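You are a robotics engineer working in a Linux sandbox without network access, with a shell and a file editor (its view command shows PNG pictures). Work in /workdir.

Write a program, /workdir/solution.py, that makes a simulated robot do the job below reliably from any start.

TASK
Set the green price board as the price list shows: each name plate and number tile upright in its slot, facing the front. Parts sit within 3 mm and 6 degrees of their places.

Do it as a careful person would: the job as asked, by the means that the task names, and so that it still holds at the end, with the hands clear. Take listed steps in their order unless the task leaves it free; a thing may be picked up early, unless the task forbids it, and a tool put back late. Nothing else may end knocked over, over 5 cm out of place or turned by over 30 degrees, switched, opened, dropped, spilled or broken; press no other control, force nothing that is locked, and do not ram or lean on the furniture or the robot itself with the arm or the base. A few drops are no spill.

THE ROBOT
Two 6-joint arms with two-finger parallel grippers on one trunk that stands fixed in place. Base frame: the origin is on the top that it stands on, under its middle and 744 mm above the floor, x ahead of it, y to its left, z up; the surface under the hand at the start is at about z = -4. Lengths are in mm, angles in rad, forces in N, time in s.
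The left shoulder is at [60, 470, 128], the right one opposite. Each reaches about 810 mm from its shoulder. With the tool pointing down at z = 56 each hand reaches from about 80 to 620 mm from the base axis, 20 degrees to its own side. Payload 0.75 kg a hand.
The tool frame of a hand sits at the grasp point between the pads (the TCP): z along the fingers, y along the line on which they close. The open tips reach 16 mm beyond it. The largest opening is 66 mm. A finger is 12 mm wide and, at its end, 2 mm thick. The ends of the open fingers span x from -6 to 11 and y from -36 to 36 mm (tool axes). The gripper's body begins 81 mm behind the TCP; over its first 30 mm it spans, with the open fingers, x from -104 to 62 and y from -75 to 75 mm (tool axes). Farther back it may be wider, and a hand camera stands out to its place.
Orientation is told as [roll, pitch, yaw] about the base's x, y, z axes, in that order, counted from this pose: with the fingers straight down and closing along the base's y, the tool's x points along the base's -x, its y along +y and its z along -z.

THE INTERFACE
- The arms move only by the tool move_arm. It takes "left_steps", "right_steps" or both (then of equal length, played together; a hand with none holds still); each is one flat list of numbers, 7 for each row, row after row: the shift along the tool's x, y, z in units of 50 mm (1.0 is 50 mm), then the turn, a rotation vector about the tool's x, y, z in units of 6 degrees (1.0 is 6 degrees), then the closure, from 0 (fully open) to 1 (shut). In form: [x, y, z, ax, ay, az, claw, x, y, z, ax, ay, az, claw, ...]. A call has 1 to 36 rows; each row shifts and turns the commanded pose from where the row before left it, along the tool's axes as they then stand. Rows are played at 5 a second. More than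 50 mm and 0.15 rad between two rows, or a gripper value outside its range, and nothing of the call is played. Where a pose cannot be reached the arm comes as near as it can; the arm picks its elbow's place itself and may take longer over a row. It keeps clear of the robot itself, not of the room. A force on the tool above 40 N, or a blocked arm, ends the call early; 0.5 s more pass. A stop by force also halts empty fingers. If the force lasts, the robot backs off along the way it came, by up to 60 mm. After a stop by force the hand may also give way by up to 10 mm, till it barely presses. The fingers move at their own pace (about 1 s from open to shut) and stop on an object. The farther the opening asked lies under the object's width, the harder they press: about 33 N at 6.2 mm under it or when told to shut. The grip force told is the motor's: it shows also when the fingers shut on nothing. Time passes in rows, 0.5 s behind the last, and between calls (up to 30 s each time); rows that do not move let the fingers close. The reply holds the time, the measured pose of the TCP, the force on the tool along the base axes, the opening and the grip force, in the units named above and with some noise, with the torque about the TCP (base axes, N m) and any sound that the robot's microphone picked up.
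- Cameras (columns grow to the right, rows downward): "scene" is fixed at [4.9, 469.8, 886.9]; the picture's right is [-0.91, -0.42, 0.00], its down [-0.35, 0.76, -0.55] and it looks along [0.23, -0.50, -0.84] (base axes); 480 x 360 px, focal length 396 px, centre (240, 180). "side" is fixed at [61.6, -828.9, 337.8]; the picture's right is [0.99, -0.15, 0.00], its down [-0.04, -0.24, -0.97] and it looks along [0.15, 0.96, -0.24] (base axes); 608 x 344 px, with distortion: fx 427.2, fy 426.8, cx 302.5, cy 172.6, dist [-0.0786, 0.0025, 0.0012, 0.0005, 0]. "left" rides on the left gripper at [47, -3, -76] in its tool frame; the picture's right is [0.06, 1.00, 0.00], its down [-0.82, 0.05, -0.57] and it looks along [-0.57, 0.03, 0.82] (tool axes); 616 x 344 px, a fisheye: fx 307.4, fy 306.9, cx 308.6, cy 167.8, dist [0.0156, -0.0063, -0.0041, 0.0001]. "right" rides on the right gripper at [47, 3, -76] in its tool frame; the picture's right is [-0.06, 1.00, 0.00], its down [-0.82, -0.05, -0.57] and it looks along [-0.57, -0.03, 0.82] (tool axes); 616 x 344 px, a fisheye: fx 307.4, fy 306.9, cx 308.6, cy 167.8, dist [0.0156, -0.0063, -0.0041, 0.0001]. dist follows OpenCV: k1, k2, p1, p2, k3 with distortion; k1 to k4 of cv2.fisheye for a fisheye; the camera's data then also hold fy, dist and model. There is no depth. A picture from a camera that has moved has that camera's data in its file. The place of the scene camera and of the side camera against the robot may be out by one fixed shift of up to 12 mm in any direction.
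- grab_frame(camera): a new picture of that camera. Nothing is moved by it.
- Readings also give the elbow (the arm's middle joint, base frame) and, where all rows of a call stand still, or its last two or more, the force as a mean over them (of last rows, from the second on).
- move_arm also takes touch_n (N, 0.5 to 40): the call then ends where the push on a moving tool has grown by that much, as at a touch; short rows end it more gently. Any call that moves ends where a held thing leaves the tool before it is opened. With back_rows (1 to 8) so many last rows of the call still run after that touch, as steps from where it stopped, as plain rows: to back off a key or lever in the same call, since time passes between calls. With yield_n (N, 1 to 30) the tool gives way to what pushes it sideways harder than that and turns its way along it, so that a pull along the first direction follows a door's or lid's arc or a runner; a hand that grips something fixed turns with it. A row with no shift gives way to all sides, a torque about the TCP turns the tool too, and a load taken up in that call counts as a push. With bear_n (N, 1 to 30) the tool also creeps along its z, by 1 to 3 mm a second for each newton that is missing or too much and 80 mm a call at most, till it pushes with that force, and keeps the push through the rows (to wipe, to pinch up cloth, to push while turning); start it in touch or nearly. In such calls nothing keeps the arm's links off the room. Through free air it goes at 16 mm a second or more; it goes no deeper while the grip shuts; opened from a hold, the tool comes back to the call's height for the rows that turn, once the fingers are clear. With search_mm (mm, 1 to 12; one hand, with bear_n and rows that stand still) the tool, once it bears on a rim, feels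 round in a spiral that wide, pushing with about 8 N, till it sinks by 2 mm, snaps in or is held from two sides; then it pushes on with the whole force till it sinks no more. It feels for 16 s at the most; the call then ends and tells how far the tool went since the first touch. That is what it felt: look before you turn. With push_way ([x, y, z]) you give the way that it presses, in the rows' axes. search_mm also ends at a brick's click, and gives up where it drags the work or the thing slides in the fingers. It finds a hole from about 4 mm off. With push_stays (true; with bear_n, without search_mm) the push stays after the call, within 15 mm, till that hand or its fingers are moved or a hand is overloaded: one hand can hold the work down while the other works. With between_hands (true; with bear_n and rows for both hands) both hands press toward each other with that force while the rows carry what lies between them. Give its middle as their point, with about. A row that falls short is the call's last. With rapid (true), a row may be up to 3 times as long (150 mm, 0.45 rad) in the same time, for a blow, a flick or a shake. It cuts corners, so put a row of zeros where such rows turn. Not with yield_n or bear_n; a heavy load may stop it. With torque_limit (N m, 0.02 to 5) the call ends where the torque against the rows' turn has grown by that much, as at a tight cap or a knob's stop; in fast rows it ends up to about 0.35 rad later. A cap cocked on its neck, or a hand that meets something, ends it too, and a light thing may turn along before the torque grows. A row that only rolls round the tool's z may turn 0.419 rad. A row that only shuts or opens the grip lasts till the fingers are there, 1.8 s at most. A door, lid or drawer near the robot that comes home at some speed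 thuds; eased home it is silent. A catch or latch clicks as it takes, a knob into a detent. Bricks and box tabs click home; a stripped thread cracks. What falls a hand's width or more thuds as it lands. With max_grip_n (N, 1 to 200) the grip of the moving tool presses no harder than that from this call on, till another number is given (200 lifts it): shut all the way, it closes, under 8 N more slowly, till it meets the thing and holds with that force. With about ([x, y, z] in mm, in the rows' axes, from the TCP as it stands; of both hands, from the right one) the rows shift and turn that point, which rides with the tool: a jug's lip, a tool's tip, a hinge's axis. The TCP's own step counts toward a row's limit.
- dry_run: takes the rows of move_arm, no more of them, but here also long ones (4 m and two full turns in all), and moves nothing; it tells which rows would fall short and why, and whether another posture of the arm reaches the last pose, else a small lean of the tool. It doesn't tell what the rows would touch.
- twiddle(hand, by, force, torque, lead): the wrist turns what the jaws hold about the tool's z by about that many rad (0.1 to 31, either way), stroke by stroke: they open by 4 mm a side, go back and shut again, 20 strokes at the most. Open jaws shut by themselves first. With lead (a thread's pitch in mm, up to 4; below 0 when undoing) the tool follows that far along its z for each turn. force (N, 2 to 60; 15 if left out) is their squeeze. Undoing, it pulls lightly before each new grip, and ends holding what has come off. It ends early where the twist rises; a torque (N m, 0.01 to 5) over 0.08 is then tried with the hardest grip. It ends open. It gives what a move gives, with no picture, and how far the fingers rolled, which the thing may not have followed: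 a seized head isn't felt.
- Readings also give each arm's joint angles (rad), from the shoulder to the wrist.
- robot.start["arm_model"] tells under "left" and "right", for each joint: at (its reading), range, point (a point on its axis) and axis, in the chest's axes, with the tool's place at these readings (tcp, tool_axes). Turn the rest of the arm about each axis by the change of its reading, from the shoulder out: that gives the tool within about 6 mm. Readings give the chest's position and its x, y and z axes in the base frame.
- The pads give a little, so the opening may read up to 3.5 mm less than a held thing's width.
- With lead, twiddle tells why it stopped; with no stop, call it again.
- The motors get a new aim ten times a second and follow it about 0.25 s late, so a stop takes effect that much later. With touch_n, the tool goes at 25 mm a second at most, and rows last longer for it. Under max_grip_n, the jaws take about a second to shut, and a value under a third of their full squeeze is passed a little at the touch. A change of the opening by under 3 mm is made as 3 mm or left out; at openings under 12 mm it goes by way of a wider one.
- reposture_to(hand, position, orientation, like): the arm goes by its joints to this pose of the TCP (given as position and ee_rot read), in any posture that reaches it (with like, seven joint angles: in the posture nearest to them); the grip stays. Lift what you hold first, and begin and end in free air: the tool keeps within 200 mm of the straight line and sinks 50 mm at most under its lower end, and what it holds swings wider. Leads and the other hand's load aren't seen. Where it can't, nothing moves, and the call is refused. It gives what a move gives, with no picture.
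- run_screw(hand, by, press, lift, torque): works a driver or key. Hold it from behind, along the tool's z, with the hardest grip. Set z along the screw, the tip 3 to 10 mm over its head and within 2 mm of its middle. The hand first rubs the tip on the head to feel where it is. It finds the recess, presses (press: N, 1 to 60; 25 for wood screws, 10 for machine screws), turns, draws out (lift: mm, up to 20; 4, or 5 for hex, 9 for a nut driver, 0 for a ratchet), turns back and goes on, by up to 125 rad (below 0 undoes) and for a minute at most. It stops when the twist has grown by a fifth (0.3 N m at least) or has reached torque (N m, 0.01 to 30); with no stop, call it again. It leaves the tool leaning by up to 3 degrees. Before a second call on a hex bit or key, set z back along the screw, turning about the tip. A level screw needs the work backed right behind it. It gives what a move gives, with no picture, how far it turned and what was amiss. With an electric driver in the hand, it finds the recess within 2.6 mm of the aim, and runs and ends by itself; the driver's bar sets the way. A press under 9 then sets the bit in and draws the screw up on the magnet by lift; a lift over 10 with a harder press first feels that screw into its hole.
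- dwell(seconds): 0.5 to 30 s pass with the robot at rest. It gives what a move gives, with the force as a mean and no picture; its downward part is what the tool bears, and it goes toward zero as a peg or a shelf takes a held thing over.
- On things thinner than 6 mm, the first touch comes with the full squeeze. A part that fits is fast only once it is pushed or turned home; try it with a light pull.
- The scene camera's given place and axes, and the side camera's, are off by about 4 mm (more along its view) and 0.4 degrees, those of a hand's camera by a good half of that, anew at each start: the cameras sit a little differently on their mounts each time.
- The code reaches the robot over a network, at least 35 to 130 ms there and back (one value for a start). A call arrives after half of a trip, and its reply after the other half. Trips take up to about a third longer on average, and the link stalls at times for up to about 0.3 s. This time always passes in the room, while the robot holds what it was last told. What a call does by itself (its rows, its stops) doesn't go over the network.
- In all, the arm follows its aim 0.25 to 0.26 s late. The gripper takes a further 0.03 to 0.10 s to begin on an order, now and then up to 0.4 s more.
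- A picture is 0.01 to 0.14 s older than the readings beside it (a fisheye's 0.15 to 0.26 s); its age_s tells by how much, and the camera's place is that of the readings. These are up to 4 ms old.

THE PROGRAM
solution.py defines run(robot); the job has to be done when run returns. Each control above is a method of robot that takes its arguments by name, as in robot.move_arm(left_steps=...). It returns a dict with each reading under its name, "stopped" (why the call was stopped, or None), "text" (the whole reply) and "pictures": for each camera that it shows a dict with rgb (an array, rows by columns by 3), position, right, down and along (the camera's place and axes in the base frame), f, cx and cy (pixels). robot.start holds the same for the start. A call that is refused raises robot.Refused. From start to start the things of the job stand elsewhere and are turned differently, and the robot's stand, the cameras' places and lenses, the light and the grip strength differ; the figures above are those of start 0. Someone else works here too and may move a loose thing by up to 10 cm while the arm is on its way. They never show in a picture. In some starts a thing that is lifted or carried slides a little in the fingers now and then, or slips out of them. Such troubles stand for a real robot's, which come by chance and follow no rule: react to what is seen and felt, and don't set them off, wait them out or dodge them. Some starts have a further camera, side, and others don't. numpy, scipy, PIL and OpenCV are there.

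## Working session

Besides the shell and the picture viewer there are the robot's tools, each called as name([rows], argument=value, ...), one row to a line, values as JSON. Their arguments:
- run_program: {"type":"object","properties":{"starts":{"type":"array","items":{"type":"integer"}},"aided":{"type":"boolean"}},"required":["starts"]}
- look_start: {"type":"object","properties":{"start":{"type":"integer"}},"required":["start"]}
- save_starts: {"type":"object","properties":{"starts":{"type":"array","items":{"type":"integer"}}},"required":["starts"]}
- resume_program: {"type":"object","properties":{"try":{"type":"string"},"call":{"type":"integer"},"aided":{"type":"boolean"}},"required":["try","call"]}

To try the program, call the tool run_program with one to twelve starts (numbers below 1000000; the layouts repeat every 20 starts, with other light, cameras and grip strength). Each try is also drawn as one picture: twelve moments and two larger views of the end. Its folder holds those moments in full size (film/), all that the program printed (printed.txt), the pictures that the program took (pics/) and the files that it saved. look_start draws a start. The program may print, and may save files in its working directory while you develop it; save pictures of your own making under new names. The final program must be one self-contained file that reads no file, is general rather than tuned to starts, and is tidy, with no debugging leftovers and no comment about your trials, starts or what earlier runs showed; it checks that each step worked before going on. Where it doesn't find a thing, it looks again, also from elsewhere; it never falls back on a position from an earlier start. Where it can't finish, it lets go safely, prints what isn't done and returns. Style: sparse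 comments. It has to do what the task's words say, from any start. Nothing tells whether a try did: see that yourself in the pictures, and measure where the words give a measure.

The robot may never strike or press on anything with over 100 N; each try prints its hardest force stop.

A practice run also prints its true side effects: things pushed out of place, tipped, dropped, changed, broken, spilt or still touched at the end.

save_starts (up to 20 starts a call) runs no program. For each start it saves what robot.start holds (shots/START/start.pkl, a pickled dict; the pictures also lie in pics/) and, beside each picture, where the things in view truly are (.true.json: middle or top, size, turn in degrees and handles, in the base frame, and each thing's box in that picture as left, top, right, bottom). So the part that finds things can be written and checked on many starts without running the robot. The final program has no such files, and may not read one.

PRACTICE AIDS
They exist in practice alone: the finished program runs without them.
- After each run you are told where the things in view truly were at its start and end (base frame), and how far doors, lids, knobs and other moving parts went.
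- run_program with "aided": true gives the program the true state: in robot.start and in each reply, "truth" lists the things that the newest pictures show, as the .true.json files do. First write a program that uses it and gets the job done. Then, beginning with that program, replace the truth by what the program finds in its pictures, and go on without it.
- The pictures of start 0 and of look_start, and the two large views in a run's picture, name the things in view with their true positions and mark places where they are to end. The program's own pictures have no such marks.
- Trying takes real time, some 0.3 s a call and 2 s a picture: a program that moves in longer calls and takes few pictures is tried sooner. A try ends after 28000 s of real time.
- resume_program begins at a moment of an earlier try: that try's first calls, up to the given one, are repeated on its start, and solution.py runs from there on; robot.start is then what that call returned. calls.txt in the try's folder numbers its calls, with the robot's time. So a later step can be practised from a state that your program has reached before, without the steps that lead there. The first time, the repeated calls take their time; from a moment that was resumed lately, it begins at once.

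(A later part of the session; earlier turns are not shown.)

```bash
cd /workdir && cat src/1_geometry.py src/3_world.py
```

```text
"""Sets the price board from the price list, guided by the two hand cameras.

Poses are 4x4 matrices in mm. The frame of a thing or part has its origin under
its middle, x to the right as seen from the front, y to the back and z up.
"""
import collections
import contextlib
import itertools

import cv2
import numpy as np
from scipy import ndimage
from scipy.optimize import linear_sum_assignment
from scipy.spatial.transform import Rotation

DEG = np.pi / 180
TILE, PLATE, THICK, TALL = 34.0, 130.0, 6.0, 52.0


class Trouble(Exception):
    """A step did not work."""


# ---------------------------------------------------------------- geometry

def frame(rotation=None, place=(0, 0, 0)):
    pose = np.eye(4)
    if rotation is not None:
        pose[:3, :3] = rotation
    pose[:3, 3] = place
    return pose


def shift(x=0.0, y=0.0, z=0.0):
    return frame(None, (x, y, z))


def turn(axis, angle):
    i, j = {"x": (1, 2), "y": (2, 0), "z": (0, 1)}[axis]
    pose = np.eye(4)
    pose[i, i] = pose[j, j] = np.cos(angle)
    pose[j, i] = np.sin(angle)
    pose[i, j] = -pose[j, i]
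    return pose


def inv(pose):
    return frame(pose[:3, :3].T, -pose[:3, :3].T @ pose[:3, 3])


def apply(pose, points):
    return np.asarray(points) @ pose[:3, :3].T + pose[:3, 3]


def twist(v):
    return frame(cv2.Rodrigues(np.array(v[3:], float))[0], v[:3])


def untwist(pose):
    return np.r_[pose[:3, 3], Rotation.from_matrix(pose[:3, :3]).as_rotvec()]


def adjoint(pose):
    r = pose[:3, :3]
    return np.block([[r, np.cross(np.eye(3), pose[:3, 3]) @ r], [np.zeros((3, 3)), r]])


def spread(pose, mm, degrees):
    """Covariance of a twist that has these deviations along the axes of pose."""
    root = adjoint(pose) * np.r_[np.ones(3) * mm, np.ones(3) * degrees * DEG]
    return root @ root.T


def unit(v):
    return v / (np.linalg.norm(v, axis=-1, keepdims=True) + 1e-12)


def corners(x, y, z):
    return np.array(list(itertools.product(x, y, z)), float)


class Chain:
    """Kinematics of one arm: waist, shoulder, elbow and a three-joint wrist."""

    def __init__(self, model, chest):
        points = np.array(model["point"], float)
        upper = points[3] - points[1]
        self.sign = np.sign(model["axis"][0][2])
        self.shoulder = points[1] + chest
        self.upper = np.linalg.norm(upper)
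        self.fore = np.linalg.norm(points[5] - points[3])
        self.hand = np.linalg.norm(np.array(model["tcp"]) - points[5])
        waist = self.sign * model["at"][0]
        self.crank = np.arctan2(upper[:2] @ [np.cos(waist), np.sin(waist)], upper[2]) - model["at"][1]
        self.limits = np.delete(np.array(model["range"], float), 2, axis=0)
        # Keep away from the stretched elbow and the straight wrist.
        self.limits[2, 0], self.limits[4, 0] = self.crank + 0.12, 0.12

    def forward(self, q):
        waist = turn("z", self.sign * q[0])
        fore = waist @ turn("y", q[1] + q[2])
        pose = fore @ turn("z", self.sign * q[3]) @ turn("y", q[4]) @ turn("z", self.sign * q[5])
        pose[:3, 3] = (self.shoulder + self.upper * (waist @ turn("y", q[1] + self.crank))[:3, 2]
                       + self.fore * fore[:3, 2] + self.hand * pose[:3, 2])
        return pose

    def inverse(self, pose):
        d = pose[:3, 3] - self.hand * pose[:3, 2] - self.shoulder
        far, a, b = np.linalg.norm(d), self.upper, self.fore
        waist, line = np.arctan2(d[1], d[0]), np.arctan2(np.hypot(d[0], d[1]), d[2])
        upper = line - np.arccos(np.clip((a * a + far * far - b * b) / (2 * a * far), -1, 1))
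        fore = line + np.arccos(np.clip((b * b + far * far - a * a) / (2 * b * far), -1, 1))
        w = (turn("z", waist) @ turn("y", fore)).T @ pose
        return np.array([self.sign * waist, upper - self.crank, fore - upper + self.crank,
                         self.sign * np.arctan2(w[1, 2], w[0, 2]), np.arccos(np.clip(w[2, 2], -1, 1)),
                         self.sign * np.arctan2(w[2, 1], -w[2, 0])])

    def leeway(self, q):
        return min((q - self.limits[:, 0]).min(), (self.limits[:, 1] - q).min())

    def load(self, q):
        """Rough gravity torque on each joint, N m."""
        s, c = np.sin(q[1] + q[2]), np.cos(q[1] + q[2])
        elbow = 3.4 * s + 0.55 * (s * np.cos(q[4]) + c * np.cos(q[3]) * np.sin(q[4]))
        return np.array([0, elbow + 6.6 * np.sin(q[1] + self.crank), elbow,
                         -0.55 * s * np.sin(q[3]) * np.sin(q[4]),
                         0.55 * (c * np.sin(q[4]) + s * np.cos(q[3]) * np.cos(q[4])), 0])


# ---------------------------------------------------------------- what is where

class Part:
    """A name plate or a number tile."""

    def __init__(self, width):
        self.width = width
        self.face = None
        self.box = np.array([-width / 2, width / 2, -THICK / 2, THICK / 2, 0, TALL, WHITE])
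        self.solid = Solid([self.box], 1.0)


class Slot:
    def __init__(self, thing, x, y, rim, depth, width, part=None):
        self.thing, self.depth, self.width, self.part = thing, depth, width, part
        self.seat = shift(x, y, rim - depth)
        self.askew = None

    def vacant(self):
        return not any(other.part and np.linalg.norm((other.seat - self.seat)[:3, 3]) < (other.width + self.width) / 2
                       for other in self.thing.slots + self.thing.rests)

    def box(self):
        x, y, z = self.seat[:3, 3]
        half = self.width / 2 + 1
        box = self.part.box if self.part else (-half, half, -4.1, 4.1, self.depth, self.depth + 0.01, HOLE)
        return box + np.array([x, x, y, y, z, z, 0])


class Thing:
    """Something that stands on the table."""

    def __init__(self, name):
        self.name, self.body, self.slots, self.rests = name, [], [], []
        self.found = False
        self.shape = None, None

    def solid(self):
        slots = self.slots + [rest for rest in self.rests if rest.part]
        boxes = np.array(self.body + [slot.box() for slot in slots], float)
        if not np.array_equal(boxes, self.shape[0]):
            self.shape = boxes, Solid(boxes)
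        return self.shape[1]


def make_board():
    board = Thing("price board")
    for y, rim in ((-50, 26), (0, 58), (50, 90)):
        board.body.append((-162, 162, y - 25, y + 25, 0, rim, GREEN))
        board.body += [(x - half, x + half, y - 2.5, y + 2.5, rim, rim + 30, GREEN) for x, half in ((-4, 9), (58, 5.5))]
        board.slots += [Slot(board, x, y, rim, 14, PLATE if x < 0 else TILE) for x in (-86, 30, 86, 128)]
        # An empty name slot can hold a tile that passes from one arm to the other.
        board.rests += [Slot(board, x, y, rim, 14, TILE) for x in (-122, -50)]
    return board


def make_holder(name, length, rows, columns, width):
    holder = Thing(name)
    for row in range(rows):
        y, rim = 46 * (row - (rows - 1) / 2), 18 + 10 * row
        holder.body.append((-length / 2, length / 2, y - 23, y + 23, 0, rim, GREY))
        holder.slots += [Slot(holder, 46 * (k - (columns - 1) / 2), y, rim, 11, width, Part(width))
                         for k in range(columns)]
    return holder


class World:
    """A Kalman filter over the things' places and the errors of both arms' readings."""

    # Per arm: joint offsets, sag per N m, pose of the base, pose of the camera, passing error of the hand.
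    OFFSET, SAG, BASE, MOUNT, DRIFT = (slice(k, k + 6) for k in range(0, 30, 6))
    PLAY = np.array([0.8, 0.8, 0.8, 0.005, 0.005, 0.004])
    ARM_DOUBT = np.r_[[0.02, 0.02, 0.035, 0.04, 0.04, 0.04], [0, 0.003, 0.008, 0.02, 0.02, 0],
                      [1.5] * 3, [0.004] * 3, [0.3] * 3, [0.002] * 3, PLAY]

    def __init__(self):
        self.board, self.sheet = make_board(), Thing("price list")
        self.paper = Solid([(-210, 210, 0, 1, 6, 307, WHITE)], 50)
        self.tiles = make_holder("tile holder", 194, 3, 4, TILE)
        self.plates = make_holder("plate holder", 156, 4, 1, PLATE)
        self.things = [self.board, self.tiles, self.plates]
        self.cells = {"left": np.arange(30), "right": np.arange(30, 60), "table": np.array([60])}
        self.state = np.r_[np.zeros(60), -4.0]
        self.doubt = np.diag(np.r_[self.ARM_DOUBT, self.ARM_DOUBT, 4.0] ** 2)

    @property
    def level(self):
        return self.state[self.cells["table"][0]]

    def put(self, thing, place):
        """Takes place (x, y, yaw) as a loose guess for the thing."""
        if thing not in self.cells:
            self.cells[thing] = len(self.state) + np.arange(3)
            self.state, self.doubt = np.pad(self.state, (0, 3)), np.pad(self.doubt, (0, 3))
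        cells = self.cells[thing]
        self.state[cells] = place
        self.doubt[cells] = self.doubt[:, cells] = 0
        self.loosen(thing, 60, 20)
        thing.found = True

    def loosen(self, thing, mm, degrees):
        cells = self.cells[thing]
        self.doubt[cells, cells] += np.array([mm, mm, degrees * DEG]) ** 2

    def pose(self, thing, state=None):
        state = self.state if state is None else state
        x, y, yaw = state[self.cells[thing]]
        return shift(x, y, state[self.cells["table"][0]]) @ turn("z", yaw)

    def seat(self, slot):
        return self.pose(slot.thing) @ slot.seat

    def tool(self, arm, q, state=None):
        """Where the hand truly is when its joints read q."""
        errors = (self.state if state is None else state)[self.cells[arm.side]]
        base = shift(*arm.chain.shoulder)
        hand = arm.chain.forward(q + errors[self.OFFSET] + errors[self.SAG] * arm.chain.load(q))
        return base @ twist(errors[self.BASE]) @ inv(base) @ hand @ twist(errors[self.DRIFT])

    def mount(self, arm, state=None):
        return arm.mount @ twist((self.state if state is None else state)[self.cells[arm.side][self.MOUNT]])

    def camera(self, arm, state=None):
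        return self.tool(arm, arm.q, state) @ self.mount(arm, state)

    def joints(self, arm, pose):
        """The readings at which the hand truly is at pose, and their distance from the limits."""
        errors = self.state[self.cells[arm.side]]
        base = shift(*arm.chain.shoulder)
        true = arm.chain.inverse(base @ inv(base @ twist(errors[self.BASE])) @ pose @ inv(twist(errors[self.DRIFT])))
        q = true - errors[self.OFFSET]
        q = q - errors[self.SAG] * arm.chain.load(q - errors[self.SAG] * arm.chain.load(q))
        return q, min(arm.chain.leeway(q), true[2] - arm.chain.limits[2, 0])

    def drift(self, arm, travel):
        """The passing error of a hand changes as its joints move."""
        cells = self.cells[arm.side][self.DRIFT]
        kept = np.exp(-0.04 - travel / 0.4)
        self.state[cells] *= kept
        self.doubt[cells] *= kept
        self.doubt[:, cells] *= kept
        self.doubt[cells, cells] += (1 - kept ** 2) * self.PLAY ** 2

    def expect(self, arm, thing, state=None):
        """The thing's pose in the arm's camera, and its derivative by the state."""
        state = self.state if state is None else state
        view = inv(self.camera(arm, state)) @ self.pose(thing, state)
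        jac = np.zeros((6, len(state)))
        for cell in np.r_[self.cells[arm.side], self.cells[thing], self.cells["table"]]:
            near = state.copy()
            near[cell] += 1e-5
            change = inv(self.camera(arm, near)) @ self.pose(thing, near) @ inv(view)
            jac[:, cell] = change[[0, 1, 2, 2, 0, 1], [3, 3, 3, 1, 2, 0]] * 1e5
        return view, jac

    def absorb(self, arm, thing, fit):
        state = self.state
        for _ in range(3):
            view, jac = self.expect(arm, thing, state)
            gain = self.doubt @ jac.T @ fit.info @ np.linalg.inv(np.eye(6) + jac @ self.doubt @ jac.T @ fit.info)
            state = self.state + gain @ (untwist(fit.view @ inv(view)) + jac @ (state - self.state))
        doubt = self.doubt - gain @ jac @ self.doubt
        self.state, self.doubt = state, (doubt + doubt.T) / 2

    def headroom(self, points, margin):
        """How far the points could sink before one comes upon a thing, widened by the margin."""
        if self.sheet.found:
            x, y = apply(inv(self.pose(self.sheet)), points).T[:2]
            tops = np.clip(1.73 * (y + 105 + margin), 0, 266) * (abs(x) < 215 + margin) * (y < 100 + margin)
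        else:
            tops = 266.0 * (points[:, 0] > 440)
        for thing in self.things:
            if not thing.found:
                tops = np.maximum(tops, 130)
                continue
            low, high = thing.solid().low, thing.solid().high
            spots = apply(inv(self.pose(thing)), points)[:, None, :2]
            over = ((spots > low[:, :2] - margin) & (spots < high[:, :2] + margin)).all(2)
            tops = np.maximum(tops, (over * high[:, 2]).max(1))
        return (points[:, 2] - self.level - tops).min()

    def around(self, pose, but=None):
        """The other solids, with their poses as seen from pose."""
        others = [(t.solid(), inv(pose) @ self.pose(t)) for t in self.things if t.found and t is not but]
        if self.sheet.found:
            others.append((self.paper, inv(pose) @ self.pose(self.sheet) @ SHEET))
        return others

    def track(self, arm, shot, thing):
        """Fits the thing where it should be. Where it should show well and doesn't, it counts as lost."""
        self.loosen(thing, 0.15, 0.05)
        view, jac = self.expect(arm, thing)
        doubt = 2 * jac @ self.doubt @ jac.T
        others = self.around(self.pose(thing), thing)
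        fit = Fit(shot, thing.solid(), view, doubt, others)
        if fit.quality < 0.78:
            wider = Fit(shot, thing.solid(), view, doubt + spread(view, (4, 4, 0), np.array([0, 0, 2])), others)
            if wider.quality > max(fit.quality + 0.12, 0.75):
                fit = wider
                self.loosen(thing, 4, 2)
        if fit.quality < 0.62 or fit.support < 25:
            thing.found = fit.quality > 0.45 or fit.edges.weight.sum() < 120
            return None
        self.absorb(arm, thing, fit)
        return fit

    def free(self, arm, shot, but):
        """The pixels that show neither the fingers nor another known thing."""
        free = (shot.room > 2).astype(np.float32)
        for thing in self.things:
            if thing.found and thing is not but:
                for box in np.dstack([thing.solid().low, thing.solid().high]).reshape(-1, 6):
                    cv2.fillPoly(free, [shot.hull(inv(self.camera(arm)) @ self.pose(thing), box)], 0)
        return free

    def discover(self, arm, shot, thing):
        """Seeks the thing anywhere in the shot."""
        camera, fits = self.camera(arm), []
        cells = self.cells[arm.side][self.OFFSET]
        unsure = np.sqrt(self.doubt[cells[4], cells[4]]) / DEG
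        for x, y, yaw in rough_places(shot, self.free(arm, shot, thing), camera, thing.solid(), self.level):
            stand = shift(x, y, self.level) @ turn("z", yaw)
            doubt = spread(inv(camera) @ stand, (14, 14, 3 + 4 * unsure), np.array([0.5 + unsure, 0.5 + unsure, 7]))
            fit = Fit(shot, thing.solid(), inv(camera) @ stand, doubt, self.around(stand, thing))
            if fit.quality > 0.72 and fit.support > 120:
                fits.append(fit)
        if not fits:
            return None
        fit = max(fits, key=lambda f: f.support * f.quality ** 3)
        stand = camera @ fit.view
        self.put(thing, (stand[0, 3], stand[1, 3], np.arctan2(stand[1, 0], stand[0, 0])))
        self.absorb(arm, thing, fit)
        return fit

    def discover_sheet(self, arm, shot):
        place = find_sheet(shot, self.free(arm, shot, None), self.camera(arm), self.level)
        if place is not None:
            self.put(self.sheet, place)
        return place is not None
```

```bash
cd /workdir && cat src/2_vision.py
```

```text
# ---------------------------------------------------------------- pictures

WOOD, GREEN, HOLE, GREY, WHITE = range(5)
# Typical colour of an upright and of a level face of each material.
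SHADES = np.array([(215, 170, 120), (215, 170, 120), (22, 42, 26), (60, 105, 75), (20, 30, 22), (20, 30, 22),
                   (65, 60, 58), (110, 108, 112), (120, 110, 98), (240, 232, 215)], float)
# Outline of a shut finger as its camera sees it: inner edge, tip, back, knuckle.
FINGER = np.array([(-34.0, 9.0, -74.4), (-24.66, 6.35, -49.05), (-1.4, -0.23, 14.15), (8.83, 0.01, 15.21),
                   (17.84, 24.61, -34.68), (26.5, 25.3, -46.2), (26.9, 26.5, -52.0), (24.4, 27.0, -57.4),
                   (18.6, 27.9, -59.9), (3.0, 28.0, -72.0)])
RANDOM = np.random.default_rng(0)


class Shot:
    """A picture of a hand's fisheye camera."""

    def __init__(self, picture):
        self.rgb = np.asarray(picture["rgb"], np.float32)
        self.linear = ((self.rgb + 8) / 255) ** 2.2
        self.focal = np.array([picture["f"], picture.get("fy", picture["f"])])
        self.centre = np.array([picture["cx"], picture["cy"]]) - 0.5
        self.bend = np.r_[np.array(picture["dist"], float)[::-1], 1.0]
        axes = np.column_stack([picture["right"], picture["down"], picture["along"]])
        self.told_pose = frame(Rotation.from_matrix(axes).as_matrix(), picture["position"])
        v, u = np.indices(self.rgb.shape[:2])
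        self.mask = (np.hypot(u - self.centre[0], v - self.centre[1]) < 1.07 * self.focal[0]).astype(np.uint8)
        self.hide([])

    def project(self, points):
        r = np.hypot(points[..., 0], points[..., 1]) + 1e-9
        angle = np.minimum(np.arctan2(r, points[..., 2]), 1.5)
        return points[..., :2] * (angle * np.polyval(self.bend, angle ** 2) / r)[..., None] * self.focal + self.centre

    def rays(self, uv):
        xy = (uv - self.centre) / self.focal
        angle = r = np.linalg.norm(xy, axis=-1, keepdims=True) + 1e-9
        for _ in range(4):
            angle = r / np.polyval(self.bend, angle ** 2)
        return np.concatenate([xy / r * np.sin(angle), np.cos(angle)], -1)

    @staticmethod
    def sample(image, uv):
        return cv2.remap(image, uv.astype(np.float32), None, cv2.INTER_LINEAR)

    def hide(self, polygons):
        """Masks the polygons; self.room is each pixel's distance from what is masked."""
        for polygon in polygons:
            cv2.fillPoly(self.mask, [np.round(polygon).astype(np.int32)], 0)
        self.room = cv2.distanceTransform(np.pad(self.mask, 1), cv2.DIST_L2, 3)[1:-1, 1:-1].copy()

    def hull(self, view, box):
        """The polygon that a box (x0, x1, y0, y1, z0, z1) covers."""
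        points = corners(*(np.linspace(box[k], box[k + 1], 5) for k in (0, 2, 4)))
        return cv2.convexHull(np.round(self.project(apply(view, points))).astype(np.int32))[:, 0]

    def hide_fingers(self, mount, opening):
        outline = np.linspace(FINGER[:-1], FINGER[1:], 6, axis=1).reshape(-1, 3) + [0, opening / 2, 0]
        sides = [self.project(apply(inv(mount), outline * [1, s, 1])) for s in (-1, 1)]
        self.hide([np.vstack([uv, uv[[-1, 0]] + [0, 999]]) for uv in sides])

    def normals(self, points, ways):
        """Pixels of edge points, the edges' normals there and their pixels per mm."""
        uv = self.project(points)
        along = (self.project(points + 0.1 * ways) - uv) * 10
        return uv, unit(along)[:, ::-1] * [1, -1], np.linalg.norm(along, axis=1)

    def jacobian(self, points, normal):
        uv = self.project(points)
        move = np.stack([((self.project(points + 0.01 * e) - uv) * normal).sum(1) * 100 for e in np.eye(3)], 1)
        return np.hstack([move, np.cross(points, move)])

    def slopes(self, uv, normal, contrast, reach):
        """Relative change of colour towards contrast, at each pixel along the normals."""
        grid = uv[:, None] + np.arange(-reach - 3, reach + 4.0)[:, None] * normal[:, None]
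        along = (normal[:, ::-1] * [1, -1])[:, None]
        line = sum(self.sample(self.linear, grid + k * along) for k in (-1.5, 0, 1.5))
        level = ndimage.gaussian_filter1d(line, 7.0, axis=1, mode="reflect") * 2.2 + 1e-3
        slope = ndimage.gaussian_filter1d(line, 1.0, axis=1, order=1, mode="nearest") / level
        return ((slope * contrast[:, None]).sum(2) * (self.sample(self.room, grid) > 3.5))[:, 3:-3]


def strongest(slopes, floor=0.04):
    """Offset of the best edge in each row, and whether there is one."""
    reach = slopes.shape[1] // 2
    offsets = np.arange(1 - reach, reach)
    a, b, c = slopes[:, :-2], slopes[:, 1:-1], slopes[:, 2:]
    peak = (b > a) & (b >= c) & (b > floor) & (a * c != 0)
    score = peak * np.minimum(b, 0.25) * np.exp(-2.0 * (offsets / reach) ** 2)
    at = np.arange(len(slopes)), score.argmax(1)
    a, b, c = a[at], b[at], c[at]
    return offsets[at[1]] + np.clip(0.5 * (a - c) / (a - 2 * b + c - 1e-9), -1, 1), score[at] > 0


def fit_mount(told, shots):
    """The camera's pose on its hand, from the fingers' outlines in (shot, opening) pairs."""
    spans = [(1, 0.05, 0.95, 24), (2, 0.25, 0.75, 6), (3, 0.12, 0.82, 18)]
    points = np.vstack([FINGER[k] + np.linspace(a, b, n)[:, None] * (FINGER[k + 1] - FINGER[k]) for k, a, b, n in spans])
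    ways = np.vstack([np.tile(unit(FINGER[k + 1] - FINGER[k]), (n, 1)) for k, _, _, n in spans])
    prior = 0.3 * np.linalg.inv(spread(np.eye(4), 1.8, 0.17))
    mount = told
    for reach in (28, 20, 14, 9, 6, 4):
        found = []
        for (shot, opening), side in itertools.product(shots, (-1, 1)):
            seen = apply(inv(mount), (points + [0, opening / 2, 0]) * [1, side, 1])
            uv, normal, _ = shot.normals(seen, side * ways * [1, side, 1] @ mount[:3, :3])
            slopes = shot.slopes(uv, normal, np.full((len(uv), 3), 0.58), reach)
            found.append((shot.jacobian(seen, normal), *strongest(slopes, 0.1)))
        jac, off, ok = map(np.concatenate, zip(*found))
        step = np.zeros(6)
        for k in range(8):
            weight = ok / (1 + ((off - jac @ step) / max(0.7, reach / (1 + k))) ** 2) ** 2
            step = np.linalg.solve(jac.T * weight @ jac + prior,
                                   jac.T @ (weight * off) - prior @ untwist(inv(mount) @ told))
        mount = mount @ inv(twist(step))
    return mount, np.mean(ok & (abs(off - jac @ step) < 1))


class Solid:
    """A shape made of boxes (x0, x1, y0, y1, z0, z1, material), with points along its edges."""

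    def __init__(self, boxes, pitch=3.0):
        boxes = np.array(boxes, float)
        self.low, self.high, self.material = boxes[:, 0:6:2], boxes[:, 1:6:2], boxes[:, 6].astype(int)
        self.pitch = pitch
        points, axes, owners = [], [], []
        for box, size in enumerate(self.high - self.low):
            for axis, corner in itertools.product(range(3), itertools.product((0.0, 1.0), repeat=2)):
                n = int(round(size[axis] / pitch))
                if n and (size[2] > 1.5 or corner[1]):
                    share = np.insert(np.tile(corner, (n, 1)), axis, (np.arange(n) + 0.5) / n, axis=1)
                    points.append(self.low[box] + share * size)
                    axes += [axis] * n
                    owners += [box] * n
        self.points, self.axis, self.owner = np.vstack(points), np.array(axes), np.array(owners)
        # A slot looks dark from part way down its bevel.
        self.marks = self.points - np.outer(self.material[self.owner] == HOLE, [0, 0, 0.5])

    def cast(self, view, rays):
        """Distance to the first hit of each camera ray, and the shade there."""
        origin, scale = inv(view)[:3, 3], 1 / (rays @ view[:3, :3] + 1e-12)[:, None]
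        a, b = (self.low - origin) * scale, (self.high - origin) * scale
        entries = np.minimum(a, b)
        near = entries.max(2)
        near[(near > np.maximum(a, b).min(2)) | (near < 0)] = np.inf
        at = np.arange(len(rays)), near.argmin(1)
        return near[at], np.where(np.isfinite(near[at]), 2 * self.material[at[1]] + (entries[at].argmax(1) == 2), 0)


class Edges:
    """The edge points of a solid that should show in a shot, among other (solid, relative pose) pairs."""

    def __init__(self, shot, solid, view, others=()):
        def cast(rays):
            hits = [solid.cast(view, rays)] + [other.cast(view @ pose, rays) for other, pose in others]
            far, shade = map(np.array, zip(*hits))
            return far.min(0), shade[far.argmin(0), np.arange(len(rays))]

        points = apply(view, solid.points)
        index = np.flatnonzero(shot.sample(shot.room, shot.project(points)[None])[0] > 6)
        index = index[cast(points[index])[0] > 0.997]
        uv, normal, scale = shot.normals(points[index], view[:3, :3].T[solid.axis[index]])
        shade = [cast(shot.rays(uv + k * normal))[1] for k in (2.5, 0.15, -0.15, -2.5)]
        contrast = np.log((SHADES[shade[0]] + 25) / (SHADES[shade[3]] + 25))
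        # Wood may lie in shadow, so against anything about as bright only its hue counts.
        light = contrast.mean(1, keepdims=True)
        by_hue = (np.minimum(shade[0], shade[3]) == 0)[:, None] & (abs(light) < 0.5)
        strength = np.linalg.norm(np.where(by_hue, contrast, light / 1.7), axis=1)
        keep = (strength > 0.45) & (shade[0] == shade[1]) & (shade[2] == shade[3])
        contrast = np.where(by_hue, 2 * unit(contrast - light), unit(contrast))
        self.index, self.normal, self.contrast = index[keep], normal[keep], contrast[keep]
        self.weight = np.minimum(1, scale[keep] * solid.pitch / 4)
        self.marks = solid.marks[self.index]
        self.uv = shot.project(apply(view, self.marks))


class Fit:
    """The pose of a solid in the camera's frame, fitted to a shot's edges from a guess and its covariance."""

    def __init__(self, shot, solid, guess, doubt, others=(), least=30):
        self.shot, self.solid, self.others, self.least = shot, solid, others, least
        self.view, self.quality, self.support, self.info = guess, 0.0, 0.0, np.zeros((6, 6))
        if self.search(doubt) and self.search(doubt / 6):
            self.refine(guess, np.linalg.inv(doubt))

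    def look(self):
        self.edges = Edges(self.shot, self.solid, self.view, self.others)
        return len(self.edges.index) >= self.least

    def search(self, doubt):
        if not self.look():
            return False
        e = self.edges
        some = RANDOM.permutation(len(e.index))[:400]
        root = np.linalg.cholesky(doubt)
        jac = self.shot.jacobian(apply(self.view, e.marks[some]), e.normal[some]) @ root
        scatter = np.percentile(np.linalg.norm(jac, axis=1), 70)
        reach = int(np.clip(3 * scatter, 8, 70))
        slopes = np.clip(self.shot.slopes(e.uv[some], e.normal[some], e.contrast[some], reach) / 0.2, -0.3, 1)
        weight = e.weight[some] / e.weight[some].sum()
        tries = np.vstack([np.zeros(6), RANDOM.normal(size=(1500, 6))])
        for blur in np.geomspace(max(scatter / 3, 1.5), 1, 5):
            soft = ndimage.maximum_filter1d(slopes, 2 * int(blur) - 1, axis=1)
            soft = ndimage.gaussian_filter1d(soft, 0.7 * blur, axis=1)
            soft[:, [0, -1]] = 0
            at = np.clip(np.rint(tries @ jac.T).astype(int) + reach, 0, 2 * reach)
            best = tries[np.argsort(0.003 * (tries ** 2).sum(1) - soft[np.arange(len(jac)), at] @ weight)[:50]]
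            stride = np.linalg.cholesky(np.linalg.inv(jac.T @ jac / len(jac) / (0.4 * blur) ** 2 + 4 * np.eye(6)))
            tries = np.vstack([best, np.repeat(best, 29, axis=0) + RANDOM.normal(size=(1450, 6)) @ stride.T])
        self.view = twist(root @ best[0]) @ self.view
        return True

    def refine(self, guess, prior):
        for reach in (6, 4, 3):
            if not self.look():
                return
            e = self.edges
            off, ok = strongest(self.shot.slopes(e.uv, e.normal, e.contrast, reach))
            target = e.uv + off[:, None] * e.normal
            for k in range(6):
                points = apply(self.view, e.marks)
                jac = self.shot.jacobian(points, e.normal)
                miss = ((target - self.shot.project(points)) * e.normal).sum(1)
                weight = e.weight * ok / (1 + (miss / max(0.9, reach / (2 + k))) ** 2) ** 2
                self.info = jac.T * weight @ jac
                pull = jac.T @ (weight * miss) - prior @ untwist(self.view @ inv(guess))
                self.view = twist(np.linalg.solve(self.info + prior, pull)) @ self.view
        self.agree = ok & (abs(miss) < 1.5)
        self.support = e.weight @ self.agree
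        # Long edges say nothing about a shift along them, so the cross edges are judged apart.
        long = self.solid.axis[e.index] == 0
        self.quality = min((e.weight @ (self.agree & group) + 6) / (e.weight @ group + 8) for group in (long, ~long))


def cross_lines(shots, uv):
    """Along a strip sampled every quarter pixel: how clearly a line crosses it in all the shots, and its redness."""
    strengths, hues = [], []
    for shot in shots:
        line = shot.sample(shot.linear, uv).mean(0) + 0.002
        level = ndimage.gaussian_filter1d(line, 14, 0) + 0.01
        slope, bend = (4 ** order * ndimage.gaussian_filter1d(line, 4, 0, order, truncate=6) / level for order in (1, 2))
        strengths.append(np.maximum(np.hypot(slope.mean(1), 2.5 * slope.std(1)), -2 * bend.mean(1)))
        hues.append(ndimage.gaussian_filter1d(np.log(line[:, 0] / line[:, 1]), 4))
    inside = ndimage.minimum_filter1d((uv[0, :, 1] > 0) & (uv[0, :, 1] < len(shots[0].rgb) - 1), 25)
    return inside * (0.9 * np.min(strengths, 0) + 0.1 * np.max(strengths, 0)), np.min(hues, 0)


def edge_on(shots, view, width, pivot, foot_shows):
    """How a part that is seen edge on has moved from its view, within its own plane.

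    Its outline has three bends: the near foot and both ends of the top. Returns the move, whether
    it is more than the error of the view, and whether all the bends were seen.
    """
    eye, focal = inv(view)[:3, 3] * [1, 0, 1], shots[0].focal[0]
    near = np.sign(eye[0])
    bends = np.array([(1, 0, 0), (1, 0, 1), (-1, 0, 1)]) * [near * width / 2, 1, TALL]

    def slid(x, z, angle):
        return shift(x, 0, z) @ shift(*pivot) @ turn("y", angle * DEG) @ shift(*-pivot)

    def bearings(points):
        return np.arctan2(near * (eye - points)[:, 0], (eye - points)[:, 2]) * focal

    expected, outline = bearings(bends), np.linspace(bends[:-1], bends[1:], 20, axis=1).reshape(-1, 3)
    sweep = np.arange(expected.min() - 120, expected.max() + 120, 0.25)
    far = np.interp(sweep, np.minimum.accumulate(bearings(outline)[::-1])[::-1], np.linalg.norm(outline - eye, axis=1))
    spine = eye - far[:, None] * np.c_[near * np.sin(sweep / focal), 0 * sweep, np.cos(sweep / focal)]
    strip = shots[0].project(apply(view, spine + corners([0], np.linspace(-1.5, 1.5, 11), [0])[:, None]))
    strength, hue = cross_lines(shots, strip)
    green = np.cumsum(hue < np.percentile(hue[(sweep > expected[1]) & (sweep < expected[2])], 70) - 0.4)
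    peaks = (strength > 0.045) & (strength == ndimage.maximum_filter1d(strength, 29))
    places, worth = sweep[peaks], 7 * np.tanh((strength[peaks] - 0.035) / 0.1)

    best = None
    options = [[-1, *[k for k in np.argsort(abs(places - at))[:6] if abs(places[k] - at) < 100]] for at in expected]
    for choice in itertools.product(options[0] if foot_shows else [-1], *options[1:]):
        seen = np.array(choice) >= 0
        chosen = np.array(choice)[seen]
        for moved, sigma in ((False, (0.9, 0.9, 0.8)), (True, (3.0, 6.0, 9.0))) if (np.diff(chosen) > 0).all() else ():
            move = np.zeros(3)
            for _ in range(1 + 2 * moved):
                at, *nudged = (bearings(apply(slid(*(move + step) * sigma), bends)) for step in 0.01 * np.eye(4, 3, -1))
                jac = 100 * (nudged - at).T
                step = np.linalg.solve(jac[seen].T @ jac[seen] + 0.4 * np.eye(3),
                                       jac[seen].T @ (places[chosen] - at[seen]) - 0.4 * move)
                move, at = move + step, at + jac @ step
            span = at[1 - foot_shows:2].min() + 2, at[2] - 2
            within = (places > span[0]) & (places < span[1]) & (abs(places - at[1]) > 4)
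            cost = (move @ move + ((places[chosen] - at[seen]) ** 2).sum() / 0.4) / 2 + 4.5 * moved
            cost += worth[within].sum() - worth[chosen].sum() + 0.2 * np.ptp(np.interp(span, sweep, green))
            if best is None or cost < best[0]:
                best = cost, slid(*move * sigma), moved, seen[1:].all() and (seen[0] or at[0] > at[1] - 8)
    return best[1:]


def tints(shot):
    """Log red to green, log green to blue and log brightness, with the wooden top as the standard."""
    logs = np.log(cv2.GaussianBlur(shot.rgb, (0, 0), 1.2) + 4)
    warm, yellow, light = logs[..., 0] - logs[..., 1], logs[..., 1] - logs[..., 2], logs[..., 1]
    wood = (shot.room > 0) & (warm > 0.1) & (warm < 0.45) & (yellow > 0.22) & (light > 4.4)
    top = [np.median(v[wood]) for v in (warm, yellow, light)] if wood.sum() > 2000 else (0.23, 0.34, 5.1)
    return warm - top[0] + 0.23, yellow - top[1] + 0.34, light - top[2]


def stands(places, level):
    """Rotations (to multiply row vectors with) and origins of places (x, y, yaw) on the table."""
    turns = Rotation.from_euler("z", places[:, 2:]).as_matrix().transpose(0, 2, 1)
    return turns, np.c_[places[:, :2], np.full(len(places), level)][:, None]


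def climb(score, tries, count, strides):
    """The best places (x, y, yaw), well apart, by a random search about the tries."""
    for stride in (*strides, 0.0):
        best = []
        for place in tries[np.argsort(-score(tries))]:
            if all(np.hypot(*(place - other)[:2]) > 45 or np.cos(place[2] - other[2]) < 0.85 for other in best):
                best.append(place)
                if len(best) == count:
                    break
        tries = np.repeat(best, 100, axis=0)
        tries = np.vstack([best, tries + RANDOM.normal(size=tries.shape) * [16, 16, 0.16] * stride])
    return best


def ground(shot, camera, uv, height):
    """Where the pixels' rays come down to the height, and whether that is over the table."""
    rays = shot.rays(uv) @ camera[:3, :3].T
    spots = camera[:2, 3] + rays[:, :2] * ((height - camera[2, 3]) / np.minimum(rays[:, 2], -1e-3))[:, None]
    return spots, (spots[:, 0] > 0) & (spots[:, 0] < 850) & (abs(spots[:, 1]) < 580)


def rough_places(shot, free, camera, solid, level):
    """Places on the table at which the solid covers free pixels of its own colour."""
    warm, yellow, light = tints(shot)
    material = solid.material[0]
    if material == GREEN:
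        odds = np.where(warm < -0.12, 1.0, np.where(light < -1.1, 0.0, -1.0))
    else:
        odds = np.where((warm > -0.12) & (warm + yellow < 0.36) & (light > -1.35), light < -0.12, -1.0)
    odds = (odds * free).astype(np.float32)
    uv = np.argwhere(cv2.blur(odds, (9, 9)) > 0.5)[:, ::-1]
    spots, on_table = ground(shot, camera, uv, level + solid.high[:, 2].max() / 2)
    spots = spots[on_table]
    if len(spots) < 300:
        return []
    size = solid.high - solid.low
    faces = [(box, axis, end) for box in range(len(size)) for axis in range(3) for end in (0, 1)]
    areas = np.array([np.prod(size[box]) / size[box, axis] * (axis < 2 or end) * (solid.material[box] == material)
                      for box, axis, end in faces])
    box, axis, end = np.array(faces)[RANDOM.choice(len(faces), 300, p=areas / areas.sum())].T
    share = RANDOM.random((len(box), 3))
    share[np.arange(len(box)), axis] = end
    points, normals = solid.low[box] + share * size[box], np.eye(3)[axis] * (2 * end - 1)[:, None]
    probe = (points + 0.5 * normals)[:, None]
    outer = ~((probe > solid.low) & (probe < solid.high)).all(2).any(1)

    def cover(tries):
        turns, origins = stands(tries, level)
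        sight = points[outer] @ turns + origins - camera[:3, 3]
        area = np.maximum(0, -(sight * (normals[outer] @ turns)).sum(2)) / np.linalg.norm(sight, axis=2) ** 3
        return (area * shot.sample(odds, shot.project(sight @ camera[:3, :3]))).sum(1)

    tries = np.c_[spots[RANDOM.integers(len(spots), size=2500)] + RANDOM.normal(0, 30, (2500, 2)),
                  RANDOM.uniform(-np.pi, np.pi, 2500)]
    return climb(cover, tries, 8, (1.0, 0.6, 0.3))


# The price list: its sheet on the easel, its lines from the bottom up, and the middles of "$" and the digits.
SHEET = shift(y=-100) @ turn("x", -30 * DEG)
LINES, FIGURES = (52.7, 132.5, 212.3), (65, 96, 144, 175)


def find_sheet(shot, free, camera, level):
    """The place of the price list, known by its red prices under a green heading."""
    warm = tints(shot)[0]
    tint = (np.clip((warm - 0.3) / 0.5, 0, 1) - np.clip(-(warm + 0.03) / 0.25, 0, 1)) * free
    tint = cv2.GaussianBlur(tint.astype(np.float32), (0, 0), 2)
    figures = corners(FIGURES, [0], LINES)
    points = np.vstack([corners(np.arange(30, 208, 7), [0], np.arange(18, 250, 8)),
                        corners(np.arange(-200, 201, 25), [0], np.arange(250, 325, 7))])
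    points += RANDOM.uniform(-3, 3, points.shape) * [1, 0, 1]
    inside = (abs(points[:, None] - figures) < [13.5, 1, 19.5]).all(2)
    pattern = 0.6 * inside.any(1) - 0.6 * (abs(points[:, 2] - 285) < 22)

    def seen(tries):
        turns, origins = stands(tries, level)
        return shot.sample(tint, shot.project(apply(inv(camera), apply(SHEET, points) @ turns + origins)))

    uv = np.argwhere(tint > 0.3)[:, ::-1]
    if len(uv) < 200:
        return None
    guess = apply(SHEET, figures)[RANDOM.integers(len(figures), size=3000)]
    spots, on_table = ground(shot, camera, uv[RANDOM.integers(len(uv), size=3000)], level + guess[:, 2])
    if on_table.sum() < 100:
        return None
    yaws = np.arctan2(*(spots - camera[:2, 3]).T[::-1]) - np.pi / 2 + RANDOM.uniform(-1, 1, 3000)
    tries = np.c_[spots - Rotation.from_euler("z", yaws[:, None]).apply(guess)[:, :2], yaws][on_table]
    place = climb(lambda t: -((seen(t) - pattern) ** 2).sum(1), tries, 4, (0.8, 0.5, 0.3, 0.2, 0.1, 0.05))[0]
    found = seen(place[None])[0]
    if (found @ inside > 0.2 * inside.sum(0)).sum() >= 10 and abs(found[pattern == 0]).mean() < 0.1:
        return place
    return None
```

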